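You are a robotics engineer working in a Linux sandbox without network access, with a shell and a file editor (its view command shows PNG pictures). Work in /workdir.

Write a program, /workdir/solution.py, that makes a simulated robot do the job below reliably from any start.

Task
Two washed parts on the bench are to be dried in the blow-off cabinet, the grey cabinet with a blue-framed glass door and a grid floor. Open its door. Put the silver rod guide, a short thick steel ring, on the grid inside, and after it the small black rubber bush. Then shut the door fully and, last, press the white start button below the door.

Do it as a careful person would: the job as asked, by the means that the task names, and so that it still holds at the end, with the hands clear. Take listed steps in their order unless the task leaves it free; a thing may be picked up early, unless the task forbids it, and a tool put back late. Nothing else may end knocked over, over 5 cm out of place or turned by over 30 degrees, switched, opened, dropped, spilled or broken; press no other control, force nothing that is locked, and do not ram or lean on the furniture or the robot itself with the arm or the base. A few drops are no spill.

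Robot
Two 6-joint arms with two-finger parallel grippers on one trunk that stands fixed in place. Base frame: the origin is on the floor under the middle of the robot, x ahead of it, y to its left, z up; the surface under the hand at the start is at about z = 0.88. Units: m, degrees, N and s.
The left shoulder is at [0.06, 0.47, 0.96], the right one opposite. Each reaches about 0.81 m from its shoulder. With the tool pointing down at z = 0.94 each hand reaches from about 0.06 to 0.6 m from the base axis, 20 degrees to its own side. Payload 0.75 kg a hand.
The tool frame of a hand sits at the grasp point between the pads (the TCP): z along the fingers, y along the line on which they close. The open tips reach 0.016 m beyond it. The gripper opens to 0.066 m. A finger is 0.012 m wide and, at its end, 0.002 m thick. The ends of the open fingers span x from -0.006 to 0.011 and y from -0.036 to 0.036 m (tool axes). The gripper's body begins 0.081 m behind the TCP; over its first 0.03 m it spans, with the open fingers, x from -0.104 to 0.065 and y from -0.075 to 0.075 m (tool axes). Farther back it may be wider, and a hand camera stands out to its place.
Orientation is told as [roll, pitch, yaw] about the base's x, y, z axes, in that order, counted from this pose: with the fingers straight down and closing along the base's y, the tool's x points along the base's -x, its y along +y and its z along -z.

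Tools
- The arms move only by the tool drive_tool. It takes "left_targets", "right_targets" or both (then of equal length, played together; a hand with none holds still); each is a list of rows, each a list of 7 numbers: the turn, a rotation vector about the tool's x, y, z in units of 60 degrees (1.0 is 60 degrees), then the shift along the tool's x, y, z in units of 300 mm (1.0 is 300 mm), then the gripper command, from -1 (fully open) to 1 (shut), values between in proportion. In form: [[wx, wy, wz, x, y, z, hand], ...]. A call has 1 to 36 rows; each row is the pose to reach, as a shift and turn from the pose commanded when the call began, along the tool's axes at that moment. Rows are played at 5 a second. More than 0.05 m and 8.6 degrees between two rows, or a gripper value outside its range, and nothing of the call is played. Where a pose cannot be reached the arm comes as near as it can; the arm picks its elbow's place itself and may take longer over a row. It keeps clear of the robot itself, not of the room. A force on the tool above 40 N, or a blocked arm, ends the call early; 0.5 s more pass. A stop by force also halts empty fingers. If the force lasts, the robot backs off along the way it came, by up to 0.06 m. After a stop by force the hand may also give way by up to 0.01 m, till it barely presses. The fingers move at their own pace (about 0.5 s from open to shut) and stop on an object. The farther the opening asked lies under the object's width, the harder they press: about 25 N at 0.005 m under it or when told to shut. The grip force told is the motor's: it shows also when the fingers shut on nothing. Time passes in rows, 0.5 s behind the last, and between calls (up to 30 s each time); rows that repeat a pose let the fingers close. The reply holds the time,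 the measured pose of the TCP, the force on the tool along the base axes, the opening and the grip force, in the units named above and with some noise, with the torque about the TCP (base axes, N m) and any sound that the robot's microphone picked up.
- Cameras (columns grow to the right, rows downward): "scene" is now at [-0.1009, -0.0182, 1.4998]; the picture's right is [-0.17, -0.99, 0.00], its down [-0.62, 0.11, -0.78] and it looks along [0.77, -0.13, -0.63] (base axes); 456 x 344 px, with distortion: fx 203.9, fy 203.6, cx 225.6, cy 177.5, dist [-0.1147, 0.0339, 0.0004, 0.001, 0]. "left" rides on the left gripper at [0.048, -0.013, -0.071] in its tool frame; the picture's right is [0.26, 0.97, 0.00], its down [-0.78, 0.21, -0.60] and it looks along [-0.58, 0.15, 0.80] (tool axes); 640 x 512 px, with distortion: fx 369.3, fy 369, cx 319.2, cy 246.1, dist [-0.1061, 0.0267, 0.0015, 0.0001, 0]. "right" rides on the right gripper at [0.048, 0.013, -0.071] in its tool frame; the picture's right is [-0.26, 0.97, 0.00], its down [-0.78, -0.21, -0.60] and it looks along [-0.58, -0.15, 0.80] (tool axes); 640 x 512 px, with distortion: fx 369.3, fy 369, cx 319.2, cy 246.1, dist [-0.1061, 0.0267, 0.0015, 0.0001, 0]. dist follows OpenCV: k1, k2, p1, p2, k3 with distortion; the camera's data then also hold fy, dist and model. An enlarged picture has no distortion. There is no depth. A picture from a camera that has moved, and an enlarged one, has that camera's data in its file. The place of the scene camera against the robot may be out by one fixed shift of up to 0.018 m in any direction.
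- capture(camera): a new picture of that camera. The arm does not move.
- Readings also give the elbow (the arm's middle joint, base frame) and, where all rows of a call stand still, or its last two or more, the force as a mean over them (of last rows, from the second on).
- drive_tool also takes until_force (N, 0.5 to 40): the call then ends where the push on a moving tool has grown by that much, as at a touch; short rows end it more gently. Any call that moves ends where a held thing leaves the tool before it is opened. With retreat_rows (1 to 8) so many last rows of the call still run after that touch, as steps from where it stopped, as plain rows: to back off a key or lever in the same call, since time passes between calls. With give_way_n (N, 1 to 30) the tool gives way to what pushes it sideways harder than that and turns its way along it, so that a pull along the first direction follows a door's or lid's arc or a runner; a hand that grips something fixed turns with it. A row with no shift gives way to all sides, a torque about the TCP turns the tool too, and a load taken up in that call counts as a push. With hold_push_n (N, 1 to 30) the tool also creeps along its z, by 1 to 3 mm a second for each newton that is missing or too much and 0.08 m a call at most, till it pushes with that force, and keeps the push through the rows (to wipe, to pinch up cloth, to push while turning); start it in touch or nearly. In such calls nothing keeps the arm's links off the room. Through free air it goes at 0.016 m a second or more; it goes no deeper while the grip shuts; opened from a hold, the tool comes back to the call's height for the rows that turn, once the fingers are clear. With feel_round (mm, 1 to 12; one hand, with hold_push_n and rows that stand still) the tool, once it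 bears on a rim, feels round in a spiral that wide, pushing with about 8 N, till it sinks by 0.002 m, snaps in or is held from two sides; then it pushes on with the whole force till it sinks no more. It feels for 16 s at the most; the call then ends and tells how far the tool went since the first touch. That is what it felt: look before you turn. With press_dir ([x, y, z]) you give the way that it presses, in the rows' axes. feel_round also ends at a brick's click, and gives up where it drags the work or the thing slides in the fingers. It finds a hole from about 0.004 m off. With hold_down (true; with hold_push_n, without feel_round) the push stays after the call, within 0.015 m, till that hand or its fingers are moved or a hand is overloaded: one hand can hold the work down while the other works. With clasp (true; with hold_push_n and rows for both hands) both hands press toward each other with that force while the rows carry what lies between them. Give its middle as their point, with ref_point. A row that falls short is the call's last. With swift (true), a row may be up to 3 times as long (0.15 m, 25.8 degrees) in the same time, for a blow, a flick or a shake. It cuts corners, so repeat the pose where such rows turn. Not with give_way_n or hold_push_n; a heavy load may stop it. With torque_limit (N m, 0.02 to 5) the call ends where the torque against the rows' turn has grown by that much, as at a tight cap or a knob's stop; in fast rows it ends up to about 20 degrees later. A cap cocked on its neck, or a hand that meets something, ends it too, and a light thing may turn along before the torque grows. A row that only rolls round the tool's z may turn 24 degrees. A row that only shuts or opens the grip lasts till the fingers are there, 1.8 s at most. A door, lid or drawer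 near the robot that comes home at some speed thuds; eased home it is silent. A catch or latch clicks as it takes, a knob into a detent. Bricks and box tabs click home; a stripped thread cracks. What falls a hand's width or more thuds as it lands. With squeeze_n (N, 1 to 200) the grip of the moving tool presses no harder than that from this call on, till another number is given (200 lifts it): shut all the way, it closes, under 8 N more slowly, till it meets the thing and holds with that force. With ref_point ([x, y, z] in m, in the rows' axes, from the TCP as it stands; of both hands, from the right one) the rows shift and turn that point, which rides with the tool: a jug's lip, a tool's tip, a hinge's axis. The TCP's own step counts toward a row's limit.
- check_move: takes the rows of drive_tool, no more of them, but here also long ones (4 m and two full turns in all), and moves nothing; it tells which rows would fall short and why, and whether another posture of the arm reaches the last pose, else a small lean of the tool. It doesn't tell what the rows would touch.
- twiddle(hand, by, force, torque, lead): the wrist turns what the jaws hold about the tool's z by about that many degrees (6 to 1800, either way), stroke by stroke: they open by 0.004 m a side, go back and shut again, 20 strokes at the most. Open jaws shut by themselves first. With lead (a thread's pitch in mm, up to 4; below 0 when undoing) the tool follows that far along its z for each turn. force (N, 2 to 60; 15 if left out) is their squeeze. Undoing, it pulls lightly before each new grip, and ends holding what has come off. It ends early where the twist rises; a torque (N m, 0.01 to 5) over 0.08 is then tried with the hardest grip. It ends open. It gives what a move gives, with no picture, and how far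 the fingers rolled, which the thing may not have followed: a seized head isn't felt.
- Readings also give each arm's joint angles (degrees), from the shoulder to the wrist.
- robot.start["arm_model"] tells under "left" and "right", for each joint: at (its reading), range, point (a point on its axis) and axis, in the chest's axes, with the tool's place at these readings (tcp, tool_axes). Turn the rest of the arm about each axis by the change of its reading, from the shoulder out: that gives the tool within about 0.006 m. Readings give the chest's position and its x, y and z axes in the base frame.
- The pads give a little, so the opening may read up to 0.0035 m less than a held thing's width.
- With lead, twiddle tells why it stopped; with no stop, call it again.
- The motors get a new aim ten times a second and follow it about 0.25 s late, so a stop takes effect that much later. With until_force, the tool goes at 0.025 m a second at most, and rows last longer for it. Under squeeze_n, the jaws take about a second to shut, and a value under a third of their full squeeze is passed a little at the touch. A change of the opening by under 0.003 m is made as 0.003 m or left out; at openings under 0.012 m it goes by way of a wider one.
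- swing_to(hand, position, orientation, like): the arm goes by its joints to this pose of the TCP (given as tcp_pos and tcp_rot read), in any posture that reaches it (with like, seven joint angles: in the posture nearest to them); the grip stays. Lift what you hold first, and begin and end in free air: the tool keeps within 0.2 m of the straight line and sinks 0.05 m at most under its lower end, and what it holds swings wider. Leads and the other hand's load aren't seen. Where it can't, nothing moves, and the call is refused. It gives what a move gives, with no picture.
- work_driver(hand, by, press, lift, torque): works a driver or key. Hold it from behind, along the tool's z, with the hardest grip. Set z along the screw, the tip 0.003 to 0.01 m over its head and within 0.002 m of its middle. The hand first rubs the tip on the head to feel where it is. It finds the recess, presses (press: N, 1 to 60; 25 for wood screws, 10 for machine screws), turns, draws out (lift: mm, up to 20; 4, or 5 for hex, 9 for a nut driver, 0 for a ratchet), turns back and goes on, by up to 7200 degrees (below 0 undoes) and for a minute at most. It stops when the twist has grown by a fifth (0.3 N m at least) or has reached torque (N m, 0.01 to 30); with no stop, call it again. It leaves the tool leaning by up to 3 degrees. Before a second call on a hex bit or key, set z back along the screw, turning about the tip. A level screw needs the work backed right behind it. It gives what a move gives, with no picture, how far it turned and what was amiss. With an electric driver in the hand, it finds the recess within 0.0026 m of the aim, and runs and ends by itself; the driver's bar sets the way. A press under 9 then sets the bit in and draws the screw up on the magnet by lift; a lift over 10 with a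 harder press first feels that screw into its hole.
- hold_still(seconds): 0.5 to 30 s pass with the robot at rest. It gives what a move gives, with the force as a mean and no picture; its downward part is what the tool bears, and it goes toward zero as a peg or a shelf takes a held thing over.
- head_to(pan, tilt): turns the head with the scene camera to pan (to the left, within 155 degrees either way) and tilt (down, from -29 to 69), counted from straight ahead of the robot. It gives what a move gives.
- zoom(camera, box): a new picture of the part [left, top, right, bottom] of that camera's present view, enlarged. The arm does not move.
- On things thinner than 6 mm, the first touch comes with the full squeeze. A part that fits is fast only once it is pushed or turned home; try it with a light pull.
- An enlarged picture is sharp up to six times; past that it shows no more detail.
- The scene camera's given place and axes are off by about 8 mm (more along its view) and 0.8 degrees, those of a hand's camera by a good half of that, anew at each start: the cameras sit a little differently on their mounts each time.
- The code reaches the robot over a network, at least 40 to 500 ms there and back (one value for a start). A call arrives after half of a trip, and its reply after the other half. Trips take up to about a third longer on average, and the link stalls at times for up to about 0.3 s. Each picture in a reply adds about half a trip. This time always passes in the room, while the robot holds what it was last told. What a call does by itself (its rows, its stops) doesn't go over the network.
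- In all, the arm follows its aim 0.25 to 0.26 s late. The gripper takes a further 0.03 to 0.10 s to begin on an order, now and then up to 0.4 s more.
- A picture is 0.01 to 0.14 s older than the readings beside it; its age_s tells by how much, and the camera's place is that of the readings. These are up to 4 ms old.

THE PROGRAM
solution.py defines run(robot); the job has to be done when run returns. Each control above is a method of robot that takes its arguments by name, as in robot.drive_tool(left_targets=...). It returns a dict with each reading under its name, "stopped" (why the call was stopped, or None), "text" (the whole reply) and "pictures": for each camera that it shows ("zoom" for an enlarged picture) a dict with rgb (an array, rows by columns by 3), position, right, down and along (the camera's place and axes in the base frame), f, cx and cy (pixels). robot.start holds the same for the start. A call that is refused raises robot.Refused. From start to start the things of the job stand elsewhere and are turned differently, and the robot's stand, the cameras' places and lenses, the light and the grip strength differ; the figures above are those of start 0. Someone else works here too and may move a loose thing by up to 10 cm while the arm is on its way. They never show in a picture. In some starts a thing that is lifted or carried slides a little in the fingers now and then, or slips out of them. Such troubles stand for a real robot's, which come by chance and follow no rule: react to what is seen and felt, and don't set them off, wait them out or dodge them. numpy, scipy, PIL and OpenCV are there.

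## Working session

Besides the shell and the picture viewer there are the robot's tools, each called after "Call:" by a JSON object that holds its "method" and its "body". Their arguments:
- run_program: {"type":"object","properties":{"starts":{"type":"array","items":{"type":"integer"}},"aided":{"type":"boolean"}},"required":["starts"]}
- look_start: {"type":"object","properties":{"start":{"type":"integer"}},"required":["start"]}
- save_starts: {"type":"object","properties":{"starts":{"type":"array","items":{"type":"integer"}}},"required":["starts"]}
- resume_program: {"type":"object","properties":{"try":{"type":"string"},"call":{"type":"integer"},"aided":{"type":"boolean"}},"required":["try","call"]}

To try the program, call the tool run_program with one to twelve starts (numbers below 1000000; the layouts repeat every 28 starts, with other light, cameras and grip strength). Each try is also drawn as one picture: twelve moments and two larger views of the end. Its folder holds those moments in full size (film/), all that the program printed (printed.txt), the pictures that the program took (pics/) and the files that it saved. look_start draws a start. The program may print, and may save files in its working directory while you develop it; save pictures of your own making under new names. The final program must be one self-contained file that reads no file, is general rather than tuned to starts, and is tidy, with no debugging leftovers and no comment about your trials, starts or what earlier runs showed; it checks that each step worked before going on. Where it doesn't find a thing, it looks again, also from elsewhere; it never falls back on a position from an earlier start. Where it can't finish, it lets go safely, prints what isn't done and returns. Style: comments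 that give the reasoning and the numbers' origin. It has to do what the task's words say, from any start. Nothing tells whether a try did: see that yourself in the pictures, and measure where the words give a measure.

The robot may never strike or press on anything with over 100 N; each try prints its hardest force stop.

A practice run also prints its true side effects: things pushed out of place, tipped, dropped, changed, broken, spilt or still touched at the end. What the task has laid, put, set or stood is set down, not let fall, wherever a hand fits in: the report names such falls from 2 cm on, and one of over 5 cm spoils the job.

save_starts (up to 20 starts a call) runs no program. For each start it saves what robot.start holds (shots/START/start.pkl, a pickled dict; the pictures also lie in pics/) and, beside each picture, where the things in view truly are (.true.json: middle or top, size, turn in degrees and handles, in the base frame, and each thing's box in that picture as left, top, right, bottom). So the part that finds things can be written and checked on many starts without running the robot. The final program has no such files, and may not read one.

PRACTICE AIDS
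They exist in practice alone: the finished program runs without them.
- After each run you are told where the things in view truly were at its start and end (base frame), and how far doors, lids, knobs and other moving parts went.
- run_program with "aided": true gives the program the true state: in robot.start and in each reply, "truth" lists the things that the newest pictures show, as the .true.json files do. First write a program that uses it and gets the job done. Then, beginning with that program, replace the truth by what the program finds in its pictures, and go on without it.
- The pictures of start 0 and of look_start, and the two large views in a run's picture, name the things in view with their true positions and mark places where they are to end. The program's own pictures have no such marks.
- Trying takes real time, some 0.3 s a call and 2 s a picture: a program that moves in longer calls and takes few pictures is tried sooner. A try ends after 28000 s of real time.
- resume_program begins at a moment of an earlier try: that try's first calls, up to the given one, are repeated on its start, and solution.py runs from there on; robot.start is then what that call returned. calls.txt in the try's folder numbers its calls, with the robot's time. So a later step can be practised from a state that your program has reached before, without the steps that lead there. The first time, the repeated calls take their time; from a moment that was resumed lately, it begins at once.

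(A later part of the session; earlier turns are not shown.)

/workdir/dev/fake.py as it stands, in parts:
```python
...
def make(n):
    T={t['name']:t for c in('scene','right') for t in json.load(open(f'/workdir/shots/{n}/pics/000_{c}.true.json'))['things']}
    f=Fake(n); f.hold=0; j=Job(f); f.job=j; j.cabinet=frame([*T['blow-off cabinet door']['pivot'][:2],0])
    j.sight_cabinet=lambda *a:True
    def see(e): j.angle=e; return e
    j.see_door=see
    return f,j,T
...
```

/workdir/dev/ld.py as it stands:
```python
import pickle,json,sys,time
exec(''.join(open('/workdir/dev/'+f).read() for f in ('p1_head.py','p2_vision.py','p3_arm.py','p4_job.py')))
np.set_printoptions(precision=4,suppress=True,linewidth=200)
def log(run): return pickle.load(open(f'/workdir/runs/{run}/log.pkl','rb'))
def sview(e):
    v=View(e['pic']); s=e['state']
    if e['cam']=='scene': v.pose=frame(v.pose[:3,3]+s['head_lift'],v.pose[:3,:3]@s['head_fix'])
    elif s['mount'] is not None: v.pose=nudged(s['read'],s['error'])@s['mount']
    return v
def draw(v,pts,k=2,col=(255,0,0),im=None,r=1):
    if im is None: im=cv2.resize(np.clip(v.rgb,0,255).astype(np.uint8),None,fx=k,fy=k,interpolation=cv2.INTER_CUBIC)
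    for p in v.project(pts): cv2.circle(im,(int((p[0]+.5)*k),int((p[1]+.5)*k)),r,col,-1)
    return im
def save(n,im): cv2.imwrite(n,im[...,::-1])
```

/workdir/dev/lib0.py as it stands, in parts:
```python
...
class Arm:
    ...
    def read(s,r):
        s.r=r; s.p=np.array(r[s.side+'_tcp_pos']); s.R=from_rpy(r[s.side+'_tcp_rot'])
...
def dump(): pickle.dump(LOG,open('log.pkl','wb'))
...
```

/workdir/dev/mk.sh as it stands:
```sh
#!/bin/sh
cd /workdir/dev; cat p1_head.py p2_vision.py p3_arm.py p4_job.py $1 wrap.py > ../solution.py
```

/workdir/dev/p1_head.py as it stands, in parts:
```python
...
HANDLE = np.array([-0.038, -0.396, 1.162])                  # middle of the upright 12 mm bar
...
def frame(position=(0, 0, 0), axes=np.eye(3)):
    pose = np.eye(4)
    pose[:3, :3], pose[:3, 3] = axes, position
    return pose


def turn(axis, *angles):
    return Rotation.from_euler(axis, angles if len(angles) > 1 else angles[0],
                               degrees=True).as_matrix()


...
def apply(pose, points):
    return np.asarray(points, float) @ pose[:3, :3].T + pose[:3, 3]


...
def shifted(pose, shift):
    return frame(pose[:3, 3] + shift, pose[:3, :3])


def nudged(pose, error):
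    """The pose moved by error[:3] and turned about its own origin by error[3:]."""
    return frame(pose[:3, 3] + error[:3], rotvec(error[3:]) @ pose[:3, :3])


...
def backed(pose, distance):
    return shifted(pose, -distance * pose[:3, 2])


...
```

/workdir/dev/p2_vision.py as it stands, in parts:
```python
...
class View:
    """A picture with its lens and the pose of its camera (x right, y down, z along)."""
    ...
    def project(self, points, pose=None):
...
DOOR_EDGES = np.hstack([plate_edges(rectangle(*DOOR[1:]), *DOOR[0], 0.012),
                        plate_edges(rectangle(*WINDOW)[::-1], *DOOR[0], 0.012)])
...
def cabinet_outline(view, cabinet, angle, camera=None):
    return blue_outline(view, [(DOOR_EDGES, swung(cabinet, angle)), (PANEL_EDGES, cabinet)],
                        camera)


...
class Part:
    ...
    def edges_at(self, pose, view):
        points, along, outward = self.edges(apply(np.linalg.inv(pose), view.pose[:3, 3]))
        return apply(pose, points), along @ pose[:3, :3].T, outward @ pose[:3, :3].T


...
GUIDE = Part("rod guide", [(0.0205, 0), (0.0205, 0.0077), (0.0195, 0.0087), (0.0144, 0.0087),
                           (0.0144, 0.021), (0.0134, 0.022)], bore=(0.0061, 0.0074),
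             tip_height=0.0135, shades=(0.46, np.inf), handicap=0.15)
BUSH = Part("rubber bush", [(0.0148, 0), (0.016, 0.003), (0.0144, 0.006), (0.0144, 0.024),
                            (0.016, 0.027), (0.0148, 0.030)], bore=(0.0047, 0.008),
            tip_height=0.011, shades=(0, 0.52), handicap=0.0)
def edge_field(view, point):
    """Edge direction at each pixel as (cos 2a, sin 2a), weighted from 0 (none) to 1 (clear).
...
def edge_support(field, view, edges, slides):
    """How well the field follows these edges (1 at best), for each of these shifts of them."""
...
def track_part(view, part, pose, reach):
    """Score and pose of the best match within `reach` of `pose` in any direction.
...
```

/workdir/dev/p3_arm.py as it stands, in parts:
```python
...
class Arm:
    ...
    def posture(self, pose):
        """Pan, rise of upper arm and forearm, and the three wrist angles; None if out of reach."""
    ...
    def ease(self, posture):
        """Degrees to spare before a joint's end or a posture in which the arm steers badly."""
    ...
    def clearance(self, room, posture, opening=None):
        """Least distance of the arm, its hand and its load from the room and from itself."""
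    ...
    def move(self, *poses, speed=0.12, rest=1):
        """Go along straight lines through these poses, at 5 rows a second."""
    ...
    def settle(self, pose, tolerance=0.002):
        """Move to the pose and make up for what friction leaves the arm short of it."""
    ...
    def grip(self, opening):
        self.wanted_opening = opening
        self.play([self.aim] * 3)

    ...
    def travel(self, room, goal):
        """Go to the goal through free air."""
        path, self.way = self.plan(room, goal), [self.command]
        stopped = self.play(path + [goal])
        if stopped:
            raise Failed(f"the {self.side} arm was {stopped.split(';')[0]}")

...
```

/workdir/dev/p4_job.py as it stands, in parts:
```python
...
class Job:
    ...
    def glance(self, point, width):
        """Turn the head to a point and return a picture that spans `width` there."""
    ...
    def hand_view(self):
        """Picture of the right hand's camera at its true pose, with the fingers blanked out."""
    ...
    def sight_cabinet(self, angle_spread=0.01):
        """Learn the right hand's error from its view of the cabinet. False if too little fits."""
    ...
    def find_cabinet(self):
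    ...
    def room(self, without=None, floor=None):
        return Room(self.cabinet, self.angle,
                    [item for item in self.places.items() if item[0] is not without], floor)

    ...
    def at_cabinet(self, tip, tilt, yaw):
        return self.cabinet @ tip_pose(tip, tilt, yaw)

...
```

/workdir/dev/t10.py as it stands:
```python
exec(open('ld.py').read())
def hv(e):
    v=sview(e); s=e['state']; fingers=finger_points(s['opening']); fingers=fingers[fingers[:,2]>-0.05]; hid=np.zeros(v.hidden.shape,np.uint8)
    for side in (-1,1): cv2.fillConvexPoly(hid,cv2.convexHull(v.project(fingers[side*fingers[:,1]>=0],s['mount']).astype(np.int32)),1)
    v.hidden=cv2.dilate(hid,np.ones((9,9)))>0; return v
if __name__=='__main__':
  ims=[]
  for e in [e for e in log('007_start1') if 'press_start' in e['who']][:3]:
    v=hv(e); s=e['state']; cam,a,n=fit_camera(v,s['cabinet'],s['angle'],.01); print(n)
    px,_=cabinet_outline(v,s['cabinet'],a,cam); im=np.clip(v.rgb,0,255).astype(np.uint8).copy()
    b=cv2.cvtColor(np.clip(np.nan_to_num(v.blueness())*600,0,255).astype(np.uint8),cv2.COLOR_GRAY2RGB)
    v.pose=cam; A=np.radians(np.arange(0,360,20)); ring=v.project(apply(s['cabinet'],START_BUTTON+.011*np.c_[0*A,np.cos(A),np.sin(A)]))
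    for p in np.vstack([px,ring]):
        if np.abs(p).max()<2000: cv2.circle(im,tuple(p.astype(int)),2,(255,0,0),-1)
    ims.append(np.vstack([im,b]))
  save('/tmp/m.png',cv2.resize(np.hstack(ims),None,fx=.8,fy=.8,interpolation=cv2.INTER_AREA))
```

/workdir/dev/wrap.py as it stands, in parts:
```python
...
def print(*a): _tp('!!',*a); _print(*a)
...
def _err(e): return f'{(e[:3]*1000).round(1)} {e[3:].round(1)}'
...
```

```bash
cd /workdir/dev && grep -n "fit_camera" ../runs/010_start51/trace.txt; cat > t30.py <<'EOF'
exec(open('fake.py').read().split("if __name__")[0])
C=[([-0.17,-0.36,1.05],55,25),([-0.17,-0.36,1.10],52,25),([-0.13,-0.34,1.05],55,25),([-0.18,-0.42,1.08],55,30),([-0.18,-0.40,1.12],48,25),([-0.17,-0.32,1.08],55,20)]
for n in (0,1,3,6,7,17):
    f,j,T=make(n); a=j.right; row=[]
    v0=View(f.start['pictures']['right']); mount=np.linalg.inv(a.read)@v0.pose
    for c in C:
        p=j.at_cabinet(*c); q=a.posture(p); v0.pose=p@mount
        px,_=cabinet_outline(v0,j.cabinet,0); ins=np.all((px>0)&(px<v0.size),1)
        row.append(f'e{a.ease(q):.0f} c{a.clearance(j.room(),q)*1000:.0f} n{ins[:DOOR_EDGES.shape[1]].sum()}+{ins[DOOR_EDGES.shape[1]:].sum()}')
    print(n,j.cabinet[:2,3],' | '.join(row))
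EOF
python3 t30.py
```

```text
6:   > fit_camera [ -7.9  -3.4 -19.7] [-1.2 -4.4 -0.3] angle -0.0 n 44/56
8:   > fit_camera [-19.8  -7.6 -12.4] [-1.6  0.5  0.8] angle -0.0 n 37/56
19:   > fit_camera [-1.6  4.9 -4.9] [-2.7 -1.   0.3] angle 30.5 n 70/91
21:   > fit_camera [-1.4  5.  -5.7] [-2.6 -1.3  0.2] angle 30.8 n 74/98
68:   > fit_camera [10.4 -5.4  0.1] [-1.2  0.1  2. ] angle 91.0 n 94/126
91:   > fit_camera [11.3 -7.8 -3.6] [-1.1 -1.   2.9] angle 91.0 n 78/80
127:   > fit_camera [ 9.  -3.5 -3.9] [-2.4  0.1  1. ] angle 0.1 n 115/140
131:   > fit_camera [ 9.7 -4.2 -4.2] [-2.3 -0.6  0.9] angle 0.1 n 69/110
0 [0.475 0.058] e20 c120 n188+137 | e25 c108 n199+90 | e25 c84 n151+96 | e11 c122 n209+135 | e18 c121 n194+131 | e30 c119 n191+85
1 [0.475 0.158] e31 c120 n188+137 | e41 c108 n199+90 | e36 c84 n151+93 | e27 c127 n210+132 | e41 c121 n195+127 | e43 c119 n191+85
3 [0.425 0.208] e36 c120 n189+137 | e46 c108 n199+90 | e41 c84 n151+93 | e30 c127 n210+132 | e47 c121 n195+128 | e50 c119 n191+85
6 [0.425 0.108] e22 c120 n188+137 | e31 c108 n198+89 | e26 c84 n150+93 | e8 c115 n210+132 | e20 c121 n194+126 | e34 c119 n190+84
7 [0.475 0.108] e24 c120 n189+137 | e36 c108 n198+88 | e30 c84 n150+93 | e18 c127 n210+131 | e28 c121 n194+125 | e36 c119 n190+84
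17 [0.425 0.158] e28 c120 n187+137 | e39 c108 n198+90 | e33 c84 n150+93 | e23 c127 n209+132 | e35 c121 n194+129 | e41 c119 n189+85
```

```bash
cd /workdir/dev && cat > e5.py <<'EOF'
def run(robot):
    job = Job(robot); job.find_cabinet(); arm=job.right
    arm.move(shifted(arm.aim, -0.06 * job.cabinet[:3, 0]))
    for c in [([-0.17,-0.36,1.10],52,25),([-0.17,-0.34,1.05],55,22),([-0.15,-0.40,1.16],50,22),([-0.17,-0.32,1.08],55,20)]:
        arm.error[:]=0
        arm.travel(job.room(),job.at_cabinet(*c)); ok=job.sight_cabinet(); print(c,ok,_err(arm.error))
    tip = HANDLE + 0.014 * turn("z", 20)[:, 0]
    p=job.at_cabinet(tip,62,20)
    arm.travel(job.room(),backed(p,0.07)); job.hand_view()
    arm.wanted_opening=0.045; arm.settle(p,0.004); job.hand_view()
    job.glance(apply(job.cabinet,HANDLE),0.3)
    arm.grip(0); job.hand_view(); print(arm.opening, arm.reply['right_wrist_force'])
EOF
./mk.sh e5.py
```

```text
(no output)
```

Call:
{"method": "run_program", "body": {"starts": [51,3,6,28], "aided": true}}

```text
start 51: the program ran to its end; ended at 23 s after 20 calls; force stops 0; side effects: dryer door is still touched; picture: runs/011_start51/film.png
truly, at the start (base frame, m): blow-off cabinet door middle [0.483, -0.052, 1.162], turned to 0.0 degrees (shut 0.0, open 110.0); wet rod guide middle [0.462, -0.326, 0.891], turned 7.0 degrees; blow-off cabinet grid top [0.635, -0.05, 1.012], turned -90.0 degrees; test bush middle [0.39, -0.242, 0.895], turned 93.0 degrees; blow-off cabinet start button middle [0.468, -0.005, 0.915], slid to -0.0 (shut 0.0, open 0.004); venting drill guard door middle [0.484, -0.648, 1.264], turned to 0.0 degrees (shut 0.0, open 110.0); salt test coupon middle [0.445, 0.44, 0.921], turned -90.0 degrees; venting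 drill start button middle [0.468, -0.605, 0.915], slid to -0.0 (shut 0.0, open 0.004); salt spray chamber start button middle [0.37, 0.485, 0.83], slid to -0.0 (shut 0.0, open 0.004); salt spray chamber stop button middle [0.37, 0.395, 0.83], slid to -0.0 (shut 0.0, open 0.004); venting drill stop button middle [0.468, -0.695, 0.915], slid to -0.0 (shut 0.0, open 0.004); venting drill drill middle [0.645, -0.672, 1.08], turned to -0.0 degrees (shut 0.0, open 360.0)
truly, at the end (base frame, m): blow-off cabinet door middle [0.483, -0.052, 1.162], turned to -0.0 degrees (shut 0.0, open 110.0); wet rod guide middle [0.462, -0.326, 0.891], turned 7.0 degrees; blow-off cabinet grid top [0.635, -0.05, 1.012], turned -90.0 degrees; test bush middle [0.39, -0.242, 0.895], turned 93.0 degrees; blow-off cabinet start button middle [0.468, -0.005, 0.915], slid to -0.0 (shut 0.0, open 0.004); salt test coupon middle [0.445, 0.44, 0.921], turned -90.0 degrees; blow-off cabinet stop button middle [0.468, -0.095, 0.915], slid to -0.0 (shut 0.0, open 0.004); salt spray chamber start button middle [0.37, 0.485, 0.83], slid to -0.0 (shut 0.0, open 0.004); salt spray chamber stop button middle [0.37, 0.395, 0.83], slid to -0.0 (shut 0.0, open 0.004); venting drill guard door middle [0.484, -0.648, 1.264], turned to 0.0 degrees (shut 0.0, open 110.0)
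truly, parts that move: blow-off cabinet door turns from 0 (shut) to 110 (open) degrees: 0 at the start, 0 to 0 on the way, -0 at the end; blow-off cabinet start button slides from 0 (shut) to 4 (open) mm: -0 at the start, -0 to -0 on the way, -0 at the end; venting drill guard door turns from 0 (shut) to 110 (open) degrees: 0 at the start, 0 to 0 on the way, 0 at the end; venting drill start button slides from 0 (shut) to 4 (open) mm: -0 at the start, -0 to -0 on the way, -0 at the end; salt spray chamber start button slides from 0 (shut) to 4 (open) mm: -0 at the start, -0 to -0 on the way, -0 at the end; salt spray chamber stop button slides from 0 (shut) to 4 (open) mm: -0 at the start, -0 to -0 on the way, -0 at the end; venting drill stop button slides from 0 (shut) to 4 (open) mm: -0 at the start, -0 to -0 on the way, -0 at the end; venting drill drill turns from 0 (shut) to 360 (open) degrees: -0 at the start, -0 to -0 on the way, -0 at the end
([-0.17, -0.36, 1.1], 52, 25) True [ 7.1 -3.9 -2.2] [-1.7 -1.   1.9]
([-0.17, -0.34, 1.05], 55, 22) True [ 6.6 -4.2 -1.7] [-2.  -0.6  1.6]
([-0.15, -0.4, 1.16], 50, 22) True [ 5.6 -3.2  0.9] [-1.7 -0.6  1.7]
([-0.17, -0.32, 1.08], 55, 20) True [ 7.4 -3.7 -2.1] [-2.2 -0.6  1.7]
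0.0091 [-6.9, -2.6, -0.4]

start 3: the program ran to its end; ended at 29 s after 20 calls; force stops 0; side effects: dryer door is still touched; picture: runs/011_start3/film.png
truly, at the start (base frame, m): blow-off cabinet door middle [0.433, -0.002, 1.162], turned to 0.0 degrees (shut 0.0, open 110.0); wet rod guide middle [0.362, -0.399, 0.891], turned 89.0 degrees; blow-off cabinet grid top [0.585, 0.0, 1.012], turned -90.0 degrees; test bush middle [0.318, -0.263, 0.895], turned -119.0 degrees; blow-off cabinet start button middle [0.418, 0.045, 0.915], slid to -0.0 (shut 0.0, open 0.004); venting drill guard door middle [0.434, -0.598, 1.264], turned to 0.0 degrees (shut 0.0, open 110.0); salt test coupon middle [0.395, 0.49, 0.921], turned -90.0 degrees; venting drill start button middle [0.418, -0.555, 0.915], slid to -0.0 (shut 0.0, open 0.004); venting drill stop button middle [0.418, -0.645, 0.915], slid to -0.0 (shut 0.0, open 0.004); salt spray chamber stop button middle [0.32, 0.445, 0.83], slid to -0.0 (shut 0.0, open 0.004); salt spray chamber start button middle [0.32, 0.535, 0.83], slid to -0.0 (shut 0.0, open 0.004); venting drill drill middle [0.595, -0.622, 1.08], turned to -0.0 degrees (shut 0.0, open 360.0); venting drill drill slide middle [0.595, -0.704, 1.077], slid to 0.0 (shut 0.0, open 0.036); air bench nuts drawer middle [0.476, -0.445, 0.747], slid to 0.0 (shut 0.0, open 0.352); salt spray chamber test time dial middle [0.311, 0.49, 0.71], turned to 0.0 degrees (shut 0.0, open 120.0)
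truly, at the end (base frame, m): blow-off cabinet door middle [0.433, -0.002, 1.162], turned to -0.0 degrees (shut 0.0, open 110.0); wet rod guide middle [0.362, -0.399, 0.891], turned 89.0 degrees; blow-off cabinet grid top [0.585, 0.0, 1.012], turned -90.0 degrees; test bush middle [0.318, -0.263, 0.895], turned -119.0 degrees; blow-off cabinet start button middle [0.418, 0.045, 0.915], slid to -0.0 (shut 0.0, open 0.004); salt test coupon middle [0.395, 0.49, 0.921], turned -90.0 degrees; blow-off cabinet stop button middle [0.418, -0.045, 0.915], slid to -0.0 (shut 0.0, open 0.004); salt spray chamber stop button middle [0.32, 0.445, 0.83], slid to -0.0 (shut 0.0, open 0.004); salt spray chamber start button middle [0.32, 0.535, 0.83], slid to -0.0 (shut 0.0, open 0.004); venting drill guard door middle [0.434, -0.598, 1.264], turned to 0.0 degrees (shut 0.0, open 110.0); salt spray chamber test time dial middle [0.311, 0.49, 0.71], turned to 0.0 degrees (shut 0.0, open 120.0); venting drill start button middle [0.418, -0.555, 0.915], slid to -0.0 (shut 0.0, open 0.004)
truly, parts that move: blow-off cabinet door turns from 0 (shut) to 110 (open) degrees: 0 at the start, 0 to 0 on the way, -0 at the end; blow-off cabinet start button slides from 0 (shut) to 4 (open) mm: -0 at the start, -0 to -0 on the way, -0 at the end; venting drill guard door turns from 0 (shut) to 110 (open) degrees: 0 at the start, 0 to 0 on the way, 0 at the end; venting drill start button slides from 0 (shut) to 4 (open) mm: -0 at the start, -0 to -0 on the way, -0 at the end; venting drill stop button slides from 0 (shut) to 4 (open) mm: -0 at the start, -0 to -0 on the way, -0 at the end; salt spray chamber stop button slides from 0 (shut) to 4 (open) mm: -0 at the start, -0 to -0 on the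 way, -0 at the end; salt spray chamber start button slides from 0 (shut) to 4 (open) mm: -0 at the start, -0 to -0 on the way, -0 at the end; venting drill drill turns from 0 (shut) to 360 (open) degrees: -0 at the start, -0 to -0 on the way, -0 at the end
([-0.17, -0.36, 1.1], 52, 25) True [ -7.6 -23.9  -7.6] [-1.7  1.4 -2.4]
([-0.17, -0.34, 1.05], 55, 22) True [ -5.7 -24.8  -4.2] [-1.7  1.4 -3.3]
([-0.15, -0.4, 1.16], 50, 22) True [-11.3 -23.1  -9.1] [-1.5  2.  -2. ]
([-0.17, -0.32, 1.08], 55, 20) True [ -5.3 -24.7  -6.1] [-1.8  1.4 -3. ]
0.0097 [-6.8, -8.6, 0.0]

start 6: the program ran to its end; ended at 22 s after 19 calls; force stops 0; side effects: dryer door is still touched; picture: runs/011_start6/film.png
truly, at the start (base frame, m): blow-off cabinet door middle [0.433, -0.102, 1.162], turned to 0.0 degrees (shut 0.0, open 110.0); wet rod guide middle [0.323, -0.377, 0.891], turned -138.0 degrees; test bush middle [0.293, -0.309, 0.895], turned -166.0 degrees; blow-off cabinet start button middle [0.418, -0.055, 0.915], slid to -0.0 (shut 0.0, open 0.004); salt test coupon middle [0.395, 0.39, 0.921], turned -90.0 degrees; salt spray chamber start button middle [0.32, 0.435, 0.83], slid to -0.0 (shut 0.0, open 0.004); venting drill guard door middle [0.434, -0.698, 1.264], turned to 0.0 degrees (shut 0.0, open 110.0); salt spray chamber stop button middle [0.32, 0.345, 0.83], slid to -0.0 (shut 0.0, open 0.004); venting drill start button middle [0.418, -0.655, 0.915], slid to -0.0 (shut 0.0, open 0.004); blow-off cabinet stop button middle [0.418, -0.145, 0.915], slid to -0.0 (shut 0.0, open 0.004); venting drill stop button middle [0.418, -0.745, 0.915], slid to -0.0 (shut 0.0, open 0.004)
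truly, at the end (base frame, m): blow-off cabinet door middle [0.433, -0.102, 1.162], turned to -0.0 degrees (shut 0.0, open 110.0); wet rod guide middle [0.323, -0.377, 0.891], turned -138.0 degrees; blow-off cabinet grid top [0.585, -0.1, 1.012], turned -90.0 degrees; test bush middle [0.293, -0.309, 0.895], turned -166.0 degrees; blow-off cabinet start button middle [0.418, -0.055, 0.915], slid to -0.0 (shut 0.0, open 0.004); salt test coupon middle [0.395, 0.39, 0.921], turned -90.0 degrees; blow-off cabinet stop button middle [0.418, -0.145, 0.915], slid to -0.0 (shut 0.0, open 0.004); salt spray chamber start button middle [0.32, 0.435, 0.83], slid to -0.0 (shut 0.0, open 0.004); salt spray chamber stop button middle [0.32, 0.345, 0.83], slid to -0.0 (shut 0.0, open 0.004); venting drill guard door middle [0.434, -0.698, 1.264], turned to 0.0 degrees (shut 0.0, open 110.0)
truly, parts that move: blow-off cabinet door turns from 0 (shut) to 110 (open) degrees: 0 at the start, 0 to 0 on the way, -0 at the end; blow-off cabinet start button slides from 0 (shut) to 4 (open) mm: -0 at the start, -0 to -0 on the way, -0 at the end; salt spray chamber start button slides from 0 (shut) to 4 (open) mm: -0 at the start, -0 to -0 on the way, -0 at the end; venting drill guard door turns from 0 (shut) to 110 (open) degrees: 0 at the start, 0 to 0 on the way, 0 at the end; salt spray chamber stop button slides from 0 (shut) to 4 (open) mm: -0 at the start, -0 to -0 on the way, -0 at the end; venting drill start button slides from 0 (shut) to 4 (open) mm: -0 at the start, -0 to -0 on the way, -0 at the end; blow-off cabinet stop button slides from 0 (shut) to 4 (open) mm: -0 at the start, -0 to -0 on the way, -0 at the end; venting drill stop button slides from 0 (shut) to 4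 (open) mm: -0 at the start, -0 to -0 on the way, -0 at the end
([-0.17, -0.36, 1.1], 52, 25) True [ 1.2 13.3 -3.2] [0.2 2.9 0.2]
([-0.17, -0.34, 1.05], 55, 22) True [-4.5 13.4 -5. ] [-0.3  1.6 -0.9]
([-0.15, -0.4, 1.16], 50, 22) True [-6.9 17.8 -5.2] [ 0.4  1.3 -0. ]
([-0.17, -0.32, 1.08], 55, 20) True [-4.4 13.2 -5.7] [-0.3  1.6 -0.6]
0.0094 [-4.3, -7.8, 0.5]

start 28: the program ran to its end; ended at 22 s after 19 calls; force stops 0; side effects: dryer door is still touched; picture: runs/011_start28/film.png
truly, at the start (base frame, m): blow-off cabinet door middle [0.483, -0.152, 1.162], turned to 0.0 degrees (shut 0.0, open 110.0); wet rod guide middle [0.377, -0.511, 0.891], turned -43.0 degrees; blow-off cabinet grid top [0.635, -0.15, 1.012], turned -90.0 degrees; test bush middle [0.355, -0.26, 0.895], turned 140.0 degrees; blow-off cabinet start button middle [0.468, -0.105, 0.915], slid to -0.0 (shut 0.0, open 0.004); salt test coupon middle [0.445, 0.34, 0.921], turned -90.0 degrees; salt spray chamber start button middle [0.37, 0.385, 0.83], slid to -0.0 (shut 0.0, open 0.004); venting drill guard door middle [0.484, -0.748, 1.264], turned to 0.0 degrees (shut 0.0, open 110.0); salt spray chamber stop button middle [0.37, 0.295, 0.83], slid to -0.0 (shut 0.0, open 0.004); blow-off cabinet stop button middle [0.468, -0.195, 0.915], slid to -0.0 (shut 0.0, open 0.004)
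truly, at the end (base frame, m): blow-off cabinet door middle [0.483, -0.152, 1.162], turned to -0.0 degrees (shut 0.0, open 110.0); wet rod guide middle [0.377, -0.511, 0.891], turned -43.0 degrees; blow-off cabinet grid top [0.635, -0.15, 1.012], turned -90.0 degrees; test bush middle [0.355, -0.26, 0.895], turned 140.0 degrees; blow-off cabinet start button middle [0.468, -0.105, 0.915], slid to -0.0 (shut 0.0, open 0.004); blow-off cabinet stop button middle [0.468, -0.195, 0.915], slid to -0.0 (shut 0.0, open 0.004); salt test coupon middle [0.445, 0.34, 0.921], turned -90.0 degrees; salt spray chamber start button middle [0.37, 0.385, 0.83], slid to -0.0 (shut 0.0, open 0.004); salt spray chamber stop button middle [0.37, 0.295, 0.83], slid to -0.0 (shut 0.0, open 0.004); venting drill guard door middle [0.484, -0.748, 1.264], turned to 0.0 degrees (shut 0.0, open 110.0)
truly, parts that move: blow-off cabinet door turns from 0 (shut) to 110 (open) degrees: 0 at the start, 0 to 0 on the way, -0 at the end; blow-off cabinet start button slides from 0 (shut) to 4 (open) mm: -0 at the start, -0 to -0 on the way, -0 at the end; salt spray chamber start button slides from 0 (shut) to 4 (open) mm: -0 at the start, -0 to -0 on the way, -0 at the end; venting drill guard door turns from 0 (shut) to 110 (open) degrees: 0 at the start, 0 to 0 on the way, 0 at the end; salt spray chamber stop button slides from 0 (shut) to 4 (open) mm: -0 at the start, -0 to -0 on the way, -0 at the end; blow-off cabinet stop button slides from 0 (shut) to 4 (open) mm: -0 at the start, -0 to -0 on the way, -0 at the end; air bench hex keys drawer slides from 0 (shut) to 352 (open) mm: 0 at the start, 0 to 0 on the way, 0 at the end
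([-0.17, -0.36, 1.1], 52, 25) True [15.3 -5.7  1.9] [ 0.4 -2.3  0.2]
([-0.17, -0.34, 1.05], 55, 22) True [13.1 -3.3  2.9] [ 0.6 -1.6  1.3]
([-0.15, -0.4, 1.16], 50, 22) True [15.2 -7.7  6.5] [-0.3 -1.1 -0.9]
([-0.17, -0.32, 1.08], 55, 20) True [12.8 -2.1  2.6] [ 0.7 -1.9  1.1]
0.0103 [-7.3, 3.0, 0.0]
```

```bash
cd /workdir/dev && sed -n 40,100p ../runs/010_start51/trace.txt | cut -c1-220
```

```text
   > search_part rubber bush rel [-0.0874 -0.4012  0.895 ] up 1.00 off [-2.4 -1.2  0. ] tilt 0 score 0.68
   > search_part rod guide rel [-0.0161 -0.4845  0.891 ] up 1.00 off [-3.1 -0.5  0. ] tilt 0 score 0.65
#47 81.8 travel<pick r14 p[ 0.404 -0.346  0.956] lag [-3 -1 -5] 1.0 F[-11  -4   1] o66.0 g0 J[ 27 -15 140 -57  16  72]  
   > track_part rod guide rel [-0.0225 -0.477   0.8871] up 1.00 off [-9.5  7.  -3.9] tilt 0 score 0.71
#49 84.1 move<settle<pick r5 p[ 0.427 -0.335  0.927] lag [-4 -2 -4] 0.7 F[-10  -3   2] o54.0 g0 J[ 27  -6 139 -84  14 100]  
#50 85.1 move<settle<pick r2 p[ 0.431 -0.332  0.93 ] lag [-4 -2 -5] 0.6 F[-9 -5  0] o54.0 g0 J[ 27  -6 137 -80  14  96]  
   > track_part rod guide rel [-0.0161 -0.483   0.8913] up 1.00 off [-3.1  1.   0.3] tilt 0 score 0.66
#52 86.6 move<settle<pick r4 p[ 0.453 -0.33   0.903] lag [-4 -1 -5] 0.6 F[-11  -2   3] o54.0 g0 J[  25    2  135 -105   13  120]  
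#53 87.6 move<settle<pick r2 p[ 0.458 -0.328  0.907] lag [-4 -1 -5] 0.7 F[-9 -3  1] o54.0 g0 J[ 25   2 134 -99  12 114]  
   > track_part rod guide rel [-0.0089 -0.4808  0.8896] up 1.00 off [ 4.1  3.2 -1.4] tilt 0 score 0.42
#55 88.7 move<settle<pick r2 p[ 0.461 -0.326  0.901] lag [-4 -1 -5] 0.8 F[-9 -5  3] o54.0 g0 J[  25    4  133 -104   12  119]  
#56 89.7 move<settle<pick r2 p[ 0.464 -0.326  0.905] lag [-4 -2 -7] 0.8 F[-9 -3  1] o54.0 g0 J[ 25   4 132 -99  12 114]  
#57 90.7 move<settle<pick r2 p[ 0.465 -0.325  0.906] lag [-4 -2 -8] 1.1 F[-8 -3  1] o54.0 g0 J[ 25   4 132 -96  12 112]  
#58 92.2 grip<pick r3 p[ 0.465 -0.324  0.906] lag [-4 -2 -8] 1.3 F[-7 -2  0] o0.0 g26 J[ 25   4 132 -94  12 109]  
!! Trying again: the fingers shut to 0 mm, not on the rod guide.
#59 95.4 move<retrace<back_off r13 p[ 0.425 -0.336  0.928] lag [  0   0 -11] 1.6 F[12  4 -4] o0.0 g26 J[ 27  -7 138 -76  13  92]  
#60 99.2 travel<park<find_part r16 p[ 0.329 -0.462  1.087] lag [  1   1 -10] 1.8 F[ 1  2 -6] o0.0 g25 J[  0 -28 113   2  78   0]  
   > search_part rod guide rel [-0.0641 -0.4909  0.891 ] up 1.00 off [-3.1  0.1  0. ] tilt 0 score 0.61
#63 104.0 travel<pick r11 p[ 0.364 -0.334  0.961] lag [ 0 -1  1] 0.5 F[0 0 5] o65.5 g0 J[ 37 -20 142 -50  29  75]  
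   > track_part rod guide rel [-0.0727 -0.4976  0.8935] up 1.00 off [-11.7  -6.6   2.5] tilt 0 score 0.72
#65 106.1 move<settle<pick r4 p[ 0.383 -0.338  0.935] lag [-1  0  0] 0.4 F[-1  2  6] o53.5 g0 J[ 33 -14 142 -59  22  82]  
   > track_part rod guide rel [-0.0632 -0.4893  0.8899] up 1.00 off [-2.2  1.7 -1.1] tilt 0 score 0.68
#67 107.9 move<settle<pick r5 p[ 0.406 -0.337  0.904] lag [-4 -2 -4] 1.0 F[-9 -3  3] o53.5 g0 J[ 30  -5 140 -75  18  97]  
#68 108.8 move<settle<pick r2 p[ 0.409 -0.334  0.908] lag [-4 -1 -5] 1.0 F[-8 -6  0] o53.5 g0 J[ 30  -5 139 -72  18  94]  
   > track_part rod guide rel [-0.063  -0.4898  0.8899] up 1.00 off [-2.   1.2 -1.1] tilt 0 score 0.52
#70 110.4 grip<pick r3 p[ 0.411 -0.335  0.909] lag [-3 -1 -4] 0.6 F[-6 -4  3] o28.1 g32 J[ 30  -5 139 -73  18  95]  
#71 112.3 move<pick r7 p[ 0.393 -0.338  0.952] lag [ -3  -3 -14] 2.1 F[  2  -1 -10] o28.1 g34 J[ 32 -14 137 -46  26  68]  
#72 115.0 travel<place r10 p[ 0.398 -0.12   1.041] lag [ 0 -3 -8] 1.0 F[ -7 -11  -5] o28.1 g33 J[ 54   2 103 -30  39  48]  
   > fit_camera [10.4 -5.4  0.1] [-1.2  0.1  2. ] angle 91.0 n 94/126
#74 118.9 move<place r14 p[ 0.555 -0.066  1.06 ] lag [ -2   0 -13] 1.7 F[-16 -13  -7] o28.1 g33 J[40 30 58 -2 48  5]  
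#75 120.4 move<lower<place r5 p[ 0.556 -0.065  1.04 ] lag [-1  1 -7] 0.9 F[5 3 8] o28.1 g33 J[40 30 62 -3 43  5]  
#76 121.6 move<lower<place r3 p[ 0.558 -0.065  1.039] lag [ 0  1 -4] 0.3 F[10  9 12] o27.9 g32 J[40 30 63 -3 42  5]  
#77 122.8 move<lower<place r3 p[ 0.558 -0.064  1.038] lag [0 2 0] 0.4 F[10  9 14] o27.9 g33 J[40 29 64 -3 41  5]  
#78 123.7 move<lower<place r2 p[ 0.558 -0.064  1.038] lag [1 2 3] 0.5 F[10  9 15] o27.9 g33 J[40 29 64 -3 41  5]  
#79 125.9 grip<let_go<place r3 p[ 0.558 -0.064  1.038] lag [0 2 3] 0.6 F[-7 -5 -3] o45.9 g0 J[40 29 64 -2 41  5]  
#80 127.1 move<let_go<place r3 p[ 0.557 -0.067  1.059] lag [ -1  -1 -12] 1.1 F[-17 -14  -6] o45.9 g0 J[40 29 59 -3 47  5]  
#81 129.7 move<place r10 p[ 0.422 -0.061  1.086] lag [  3   4 -23] 2.3 F[13 14  3] o45.9 g0 J[ 52  11  82 -16  46  23]  
#82 134.1 travel<park<find_part r19 p[ 0.317 -0.465  1.091] lag [ 2 -1 -5] 1.1 F[8 2 1] o45.9 g0 J[  1 -31 115   0  77   3]  
   > search_part rod guide rel [ 0.085  -0.2185  1.023 ] up 1.00 off [-3.   0.5  0. ] tilt 0 score 0.62
   > search_part rubber bush rel [-0.0874 -0.4012  0.895 ] up 1.00 off [-2.4 -1.2  0. ] tilt 0 score 0.72
#87 142.0 travel<pick r16 p[ 0.322 -0.255  0.947] lag [ 0 -1 -1] 0.6 F[1 1 6] o65.9 g0 J[ 62 -12 144 -77  42 115]  
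   > track_part rubber bush rel [-0.0839 -0.3996  0.8979] up 1.00 off [1.1 0.4 2.9] tilt 0 score 0.62
#89 144.3 move<settle<pick r5 p[ 0.353 -0.25   0.923] lag [-3 -4 -4] 0.8 F[-8 -7  3] o53.9 g0 J[ 56  -4 142 -88  36 122]  
#90 145.2 move<settle<pick r2 p[ 0.357 -0.246  0.926] lag [-2 -3 -4] 0.7 F[-6 -7  1] o53.9 g0 J[ 56  -4 140 -87  36 121]  
   > track_part rubber bush rel [-0.085  -0.4004  0.8945] up 1.00 off [ 0.  -0.4 -0.5] tilt 0 score 0.60
#92 147.0 move<settle<pick r5 p[ 0.383 -0.244  0.901] lag [-3 -3 -4] 0.8 F[-8 -6  4] o53.9 g0 J[ 51   3 138 -98  34 130]  
#93 148.0 move<settle<pick r2 p[ 0.386 -0.241  0.904] lag [-4 -3 -5] 0.9 F[-7 -6  1] o53.9 g0 J[ 51   3 137 -96  33 128]  
   > track_part rubber bush rel [-0.0874 -0.4016  0.8949] up 1.00 off [-2.4 -1.6 -0.1] tilt 0 score 0.59
#95 149.9 grip<pick r3 p[ 0.387 -0.241  0.904] lag [-3 -2 -5] 0.6 F[-6 -4  2] o28.3 g33 J[ 51   3 137 -96  33 128]  
#96 151.8 move<pick r7 p[ 0.368 -0.248  0.948] lag [ -3  -3 -14] 2.1 F[ 3  1 -9] o28.3 g33 J[ 53  -7 137 -77  35 107]  
#97 153.9 travel<place r7 p[ 0.396 -0.118  1.042] lag [-1 -3 -7] 1.1 F[ -7 -11  -4] o28.3 g33 J[ 57   1 108 -50  35  68]  
   > fit_camera [11.3 -7.8 -3.6] [-1.1 -1.   2.9] angle 91.0 n 78/80
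#99 157.6 move<place r13 p[ 0.551 -0.128  1.063] lag [ -2   0 -10] 1.1 F[-13 -11  -4] o28.3 g33 J[ 43  21  75 -36  44  50]  
#100 159.2 move<lower<place r5 p[ 0.552 -0.127  1.041] lag [-1  0 -5] 0.7 F[2 2 6] o28.3 g33 J[ 43  22  78 -40  40  55]  
#101 160.3 move<lower<place r3 p[ 0.552 -0.127  1.037] lag [-1  0 -5] 0.6 F[1 2 5] o28.2 g33 J[ 43  22  79 -40  40  55]  
#102 161.5 move<lower<place r3 p[ 0.553 -0.127  1.034] lag [ 0  0 -4] 0.6 F[1 2 5] o28.2 g33 J[ 43  22  79 -41  39  56]  
#103 162.7 move<lower<place r3 p[ 0.553 -0.126  1.034] lag [0 1 0] 0.4 F[ 3  5 12] o28.2 g33 J[ 43  22  80 -42  38  57]  
#104 163.8 move<lower<place r3 p[ 0.553 -0.126  1.034] lag [0 1 4] 0.7 F[ 4  6 13] o28.1 g34 J[ 43  22  80 -42  38  57]  
#105 164.8 move<lower<place r2 p[ 0.553 -0.126  1.034] lag [0 1 3] 0.7 F[ 1  3 10] o28.1 g33 J[ 43  22  80 -42  38  57]  
#106 166.2 grip<let_go<place r3 p[ 0.553 -0.126  1.03 ] lag [ 0  1 -1] 0.2 F[1 1 8] o45.8 g0 J[ 43  22  80 -42  38  57]  
#107 167.3 move<let_go<place r3 p[ 0.553 -0.127  1.045] lag [  0   0 -21] 1.9 F[-6 -6 -7] o46.0 g0 J[ 43  22  77 -37  42  51]  
```

```bash
cd /workdir/dev && cat > t31.py <<'EOF'
exec(open('t10.py').read().split("if __name__")[0])
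import glob,os
out=[]
for d in sorted(glob.glob('/workdir/runs/0*')):
    run=os.path.basename(d)
    if run[:3] not in ('007','008','010') or not os.path.exists(d+'/log.pkl'): continue
    seq=[]
    for e in log(run):
        if 'sight_part' not in e['who']: continue
        s=e['state']; P=s['places']
        nm=min(P,key=lambda n:np.linalg.norm(P[n][:3,3]-nudged(s['read'],s['error'])[:3,3]))
        e['nm']=nm
        if s['opening']>.06: seq=[]; out.append((run,seq))
        seq.append(e)
pickle.dump(out,open('/tmp/looks.pkl','wb'))
for run,seq in out:
    row=[]
    for e in seq:
        s=e['state']; part=GUIDE if e['nm']=='rod guide' else BUSH; K=s['places'][e['nm']]
        sc,p=track_part(hv(e),part,K,0.04 if s['opening']>.06 else .015)
        row.append(f"{sc:.2f} {((p[:3,3]-K[:3,3])*1000).round().astype(int)}")
    print(run,seq[0]['nm'][-5:],seq[0]['state']['error'][3:].round(1),' | '.join(row))
EOF
python3 t31.py
```

```text
007_start1 guide [-2.8  1.4 -0.2] 0.71 [-3  3 -2] | 0.11 [  7 -10  -3]
007_start1 guide [-2.8  1.4 -0.2] 0.74 [-5  3  0] | 0.66 [0 0 0] | 0.57 [0 0 0]
007_start1  bush [-4.   1.5 -0.6] 0.65 [-8 -5 10] | 0.63 [0 1 1] | 0.56 [0 2 1]
007_start3 guide [-0.7  2.5 -3.1] 0.68 [10 -1 -8] | 0.65 [ 0  1 -1] | 0.63 [ 1 -1 -1]
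007_start3  bush [-0.7  2.5 -3.1] 0.63 [-10   3  -3] | 0.57 [0 0 0] | 0.68 [0 0 1]
007_start6  bush [1.1 1.3 6.9] 0.70 [  0   3 -10]
007_start6 guide [1.1 1.3 6.9] 0.48 [-18 -17 -20] | 0.07 [-10   7  -7]
007_start6 guide [1.1 1.3 6.9] 0.64 [15 14 13] | 0.68 [-1 -6 -1] | 0.58 [-3 -3  0]
007_start6  bush [ 1.2  1.4 -1.2] 0.72 [-2  1  6] | 0.72 [-2  0  1] | 0.65 [-1  1  0]
007_start7  bush [-1.8 -1.1  6.9] 0.11 [ 12 -34 -20] | 0.70 [-1 -3 -2] | 0.64 [-1 -2 -1]
007_start7  bush [-1.  -1.8  2.9] 0.72 [ 5 -3  4] | 0.73 [-2  0  1] | 0.68 [-1  0  0]
008_start32 guide [ 0.3 -0.2 -0.8] 0.69 [-7 -3 -1] | 0.67 [0 0 0] | 0.61 [0 0 0]
008_start32  bush [0.3 0.4 0. ] 0.58 [-3 -1  0] | 0.55 [0 0 0] | 0.58 [0 0 0]
008_start33 guide [-1.4 -1.5  0.4] 0.70 [-3  3  8] | 0.71 [ 0  0 -1] | 0.63 [ 1  0 -1]
008_start33  bush [-0.5 -1.7  2. ] 0.69 [ 9 -4  3] | 0.67 [-1  0  0] | 0.61 [ 1  1 -1]
008_start38 guide [-3.8 -1.  -0.5] 0.66 [-5 -6  0] | 0.66 [ 2 -1 -1] | 0.60 [0 1 0]
008_start38  bush [-3.1 -1.9  1.9] 0.60 [  2 -10  -5] | 0.59 [1 1 1] | 0.59 [0 0 1]
008_start41 guide [1.7 1.1 0.3] 0.61 [-2  1  0] | 0.59 [ 0  1 -1] | 0.48 [ 0  0 -1]
008_start41  bush [1.4 2.6 0.5] 0.64 [3 4 5] | 0.60 [ 0 -1 -1] | 0.66 [ 1  0 -1]
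008_start44 guide [ 1.7  4.5 -2.8] 0.68 [-2  6 -7] | 0.63 [-2  3 -2] | 0.52 [ 0  0 -1]
008_start44 guide [ 1.7  4.5 -2.8] 0.66 [-7  6  3] | 0.58 [ 0 -1  0] | 0.56 [-3 -1  1]
008_start44  bush [ 1.1  3.8 -3.7] 0.67 [-3  6 -7] | 0.61 [ 0 -1 -1] | 0.77 [ 0 -1  0]
008_start51 guide [-1.1 -1.2 -0.4] 0.72 [-19   1  -9]
008_start51 guide [-1.1 -1.2 -0.4] 0.72 [-20  -1  -9] | 0.67 [0 1 0] | 0.51 [ 0  1 -1]
008_start51 guide [-1.1 -1.2 -0.4] 0.72 [11  1 -3] | 0.67 [ 0  2 -1] | 0.57 [-1  1  0]
008_start51 guide [-1.2  0.2  2. ] 0.24 [-34  -3   9]
010_start41 guide [1.6 1.4 0.4] 0.62 [-3  1 -1] | 0.60 [0 1 0] | 0.49 [ 0  0 -1]
010_start41  bush [1.5 2.3 0.6] 0.58 [2 5 6] | 0.53 [ 3 -1 -3] | 0.57 [-1  0  0]
010_start51 guide [-2.6 -1.3  0.2] 0.71 [-6  8 -4] | 0.66 [0 1 0] | 0.42 [ 7  4 -1]
010_start51 guide [-2.6 -1.3  0.2] 0.72 [-9 -7  3] | 0.68 [ 1  2 -1] | 0.52 [ 1  1 -1]
010_start51  bush [-1.2  0.1  2. ] 0.62 [3 2 3] | 0.60 [2 1 0] | 0.59 [0 0 0]
010_start55 guide [ 1.1  0.9 -0.2] 0.66 [ 0 -2  0] | 0.65 [1 1 0] | 0.61 [0 0 0]
010_start55 guide [ 1.1  0.9 -0.2] 0.65 [ 0 -1  0] | 0.62 [0 1 0] | 0.61 [0 0 0]
010_start55  bush [ 1.   1.8 -0.1] 0.63 [5 1 3] | 0.60 [ 1  0 -1] | 0.57 [0 0 1]
010_start58 guide [-2.   1.2 -1.3] 0.70 [ 3  5 -6] | 0.67 [ 3 -2 -5] | 0.65 [ 0  0 -1]
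010_start58  bush [-2.2  0.8 -0.1] 0.57 [-2  0 -9] | 0.58 [ 2 -1  0] | 0.57 [ 1 -1 -2]
010_start59 guide [-0.9  3.2 -1.4] 0.70 [-5 -5 -9] | 0.70 [-2  1 -1] | 0.65 [0 0 0]
010_start59  bush [-1.5  2.8 -1.4] 0.71 [-7 -1 -4] | 0.65 [ 0 -1 -1] | 0.62 [ 1 -1  0]
010_start72 guide [ 1.6  4.7 -2.4] 0.12 [ 13  27 -25]
010_start72 guide [ 1.6  4.7 -2.4] 0.65 [-3  0 -8] | 0.56 [ 0  1 -2] | 0.52 [ 0 -1  0]
010_start72  bush [ 0.6  4.4 -3.5] 0.71 [ 0 -4 -3] | 0.68 [-1  1 -1] | 0.59 [ 0  0 -1]
```

```bash
cd /workdir/dev && cat > t32.py <<'EOF'
exec(open('t10.py').read().split("if __name__")[0])
D=pickle.load(open('/tmp/looks.pkl','rb'))
seq=[s for r,s in D if r=='010_start51'][0]
ims=[]
for e in seq[1:]:
    s=e['state']; part=GUIDE; K=s['places'][e['nm']]; v=hv(e)
    sc,p=track_part(v,part,K,.015)
    im=draw(v,part.edges_at(K,v)[0],col=(0,255,0)); im=draw(v,part.edges_at(p,v)[0],im=im)
    c=(v.project(K[:3,3])*2).astype(int); ims.append(im[max(0,c[1]-250):c[1]+250,max(0,c[0]-300):c[0]+300])
    for ax in (0,1):
        print([f"{edge_support(edge_field(v,K[:3,3]),v,part.edges_at(K@frame(axes=turn('xy'[ax],a)),v),np.mgrid[-.002:.0021:.0005,-.002:.0021:.0005,-.002:.0021:.0005].reshape(3,-1).T).max():.2f}" for a in (-6,-4,-2,0,2,4,6)])
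h=min(i.shape[0] for i in ims); save('/tmp/m.png',np.hstack([i[:h] for i in ims]))
EOF
python3 t32.py
```

```text
['0.56', '0.61', '0.66', '0.66', '0.60', '0.53', '0.48']
['0.58', '0.61', '0.64', '0.66', '0.65', '0.64', '0.60']
['0.39', '0.45', '0.48', '0.48', '0.43', '0.41', '0.37']
['0.45', '0.45', '0.47', '0.48', '0.49', '0.55', '0.48']
```

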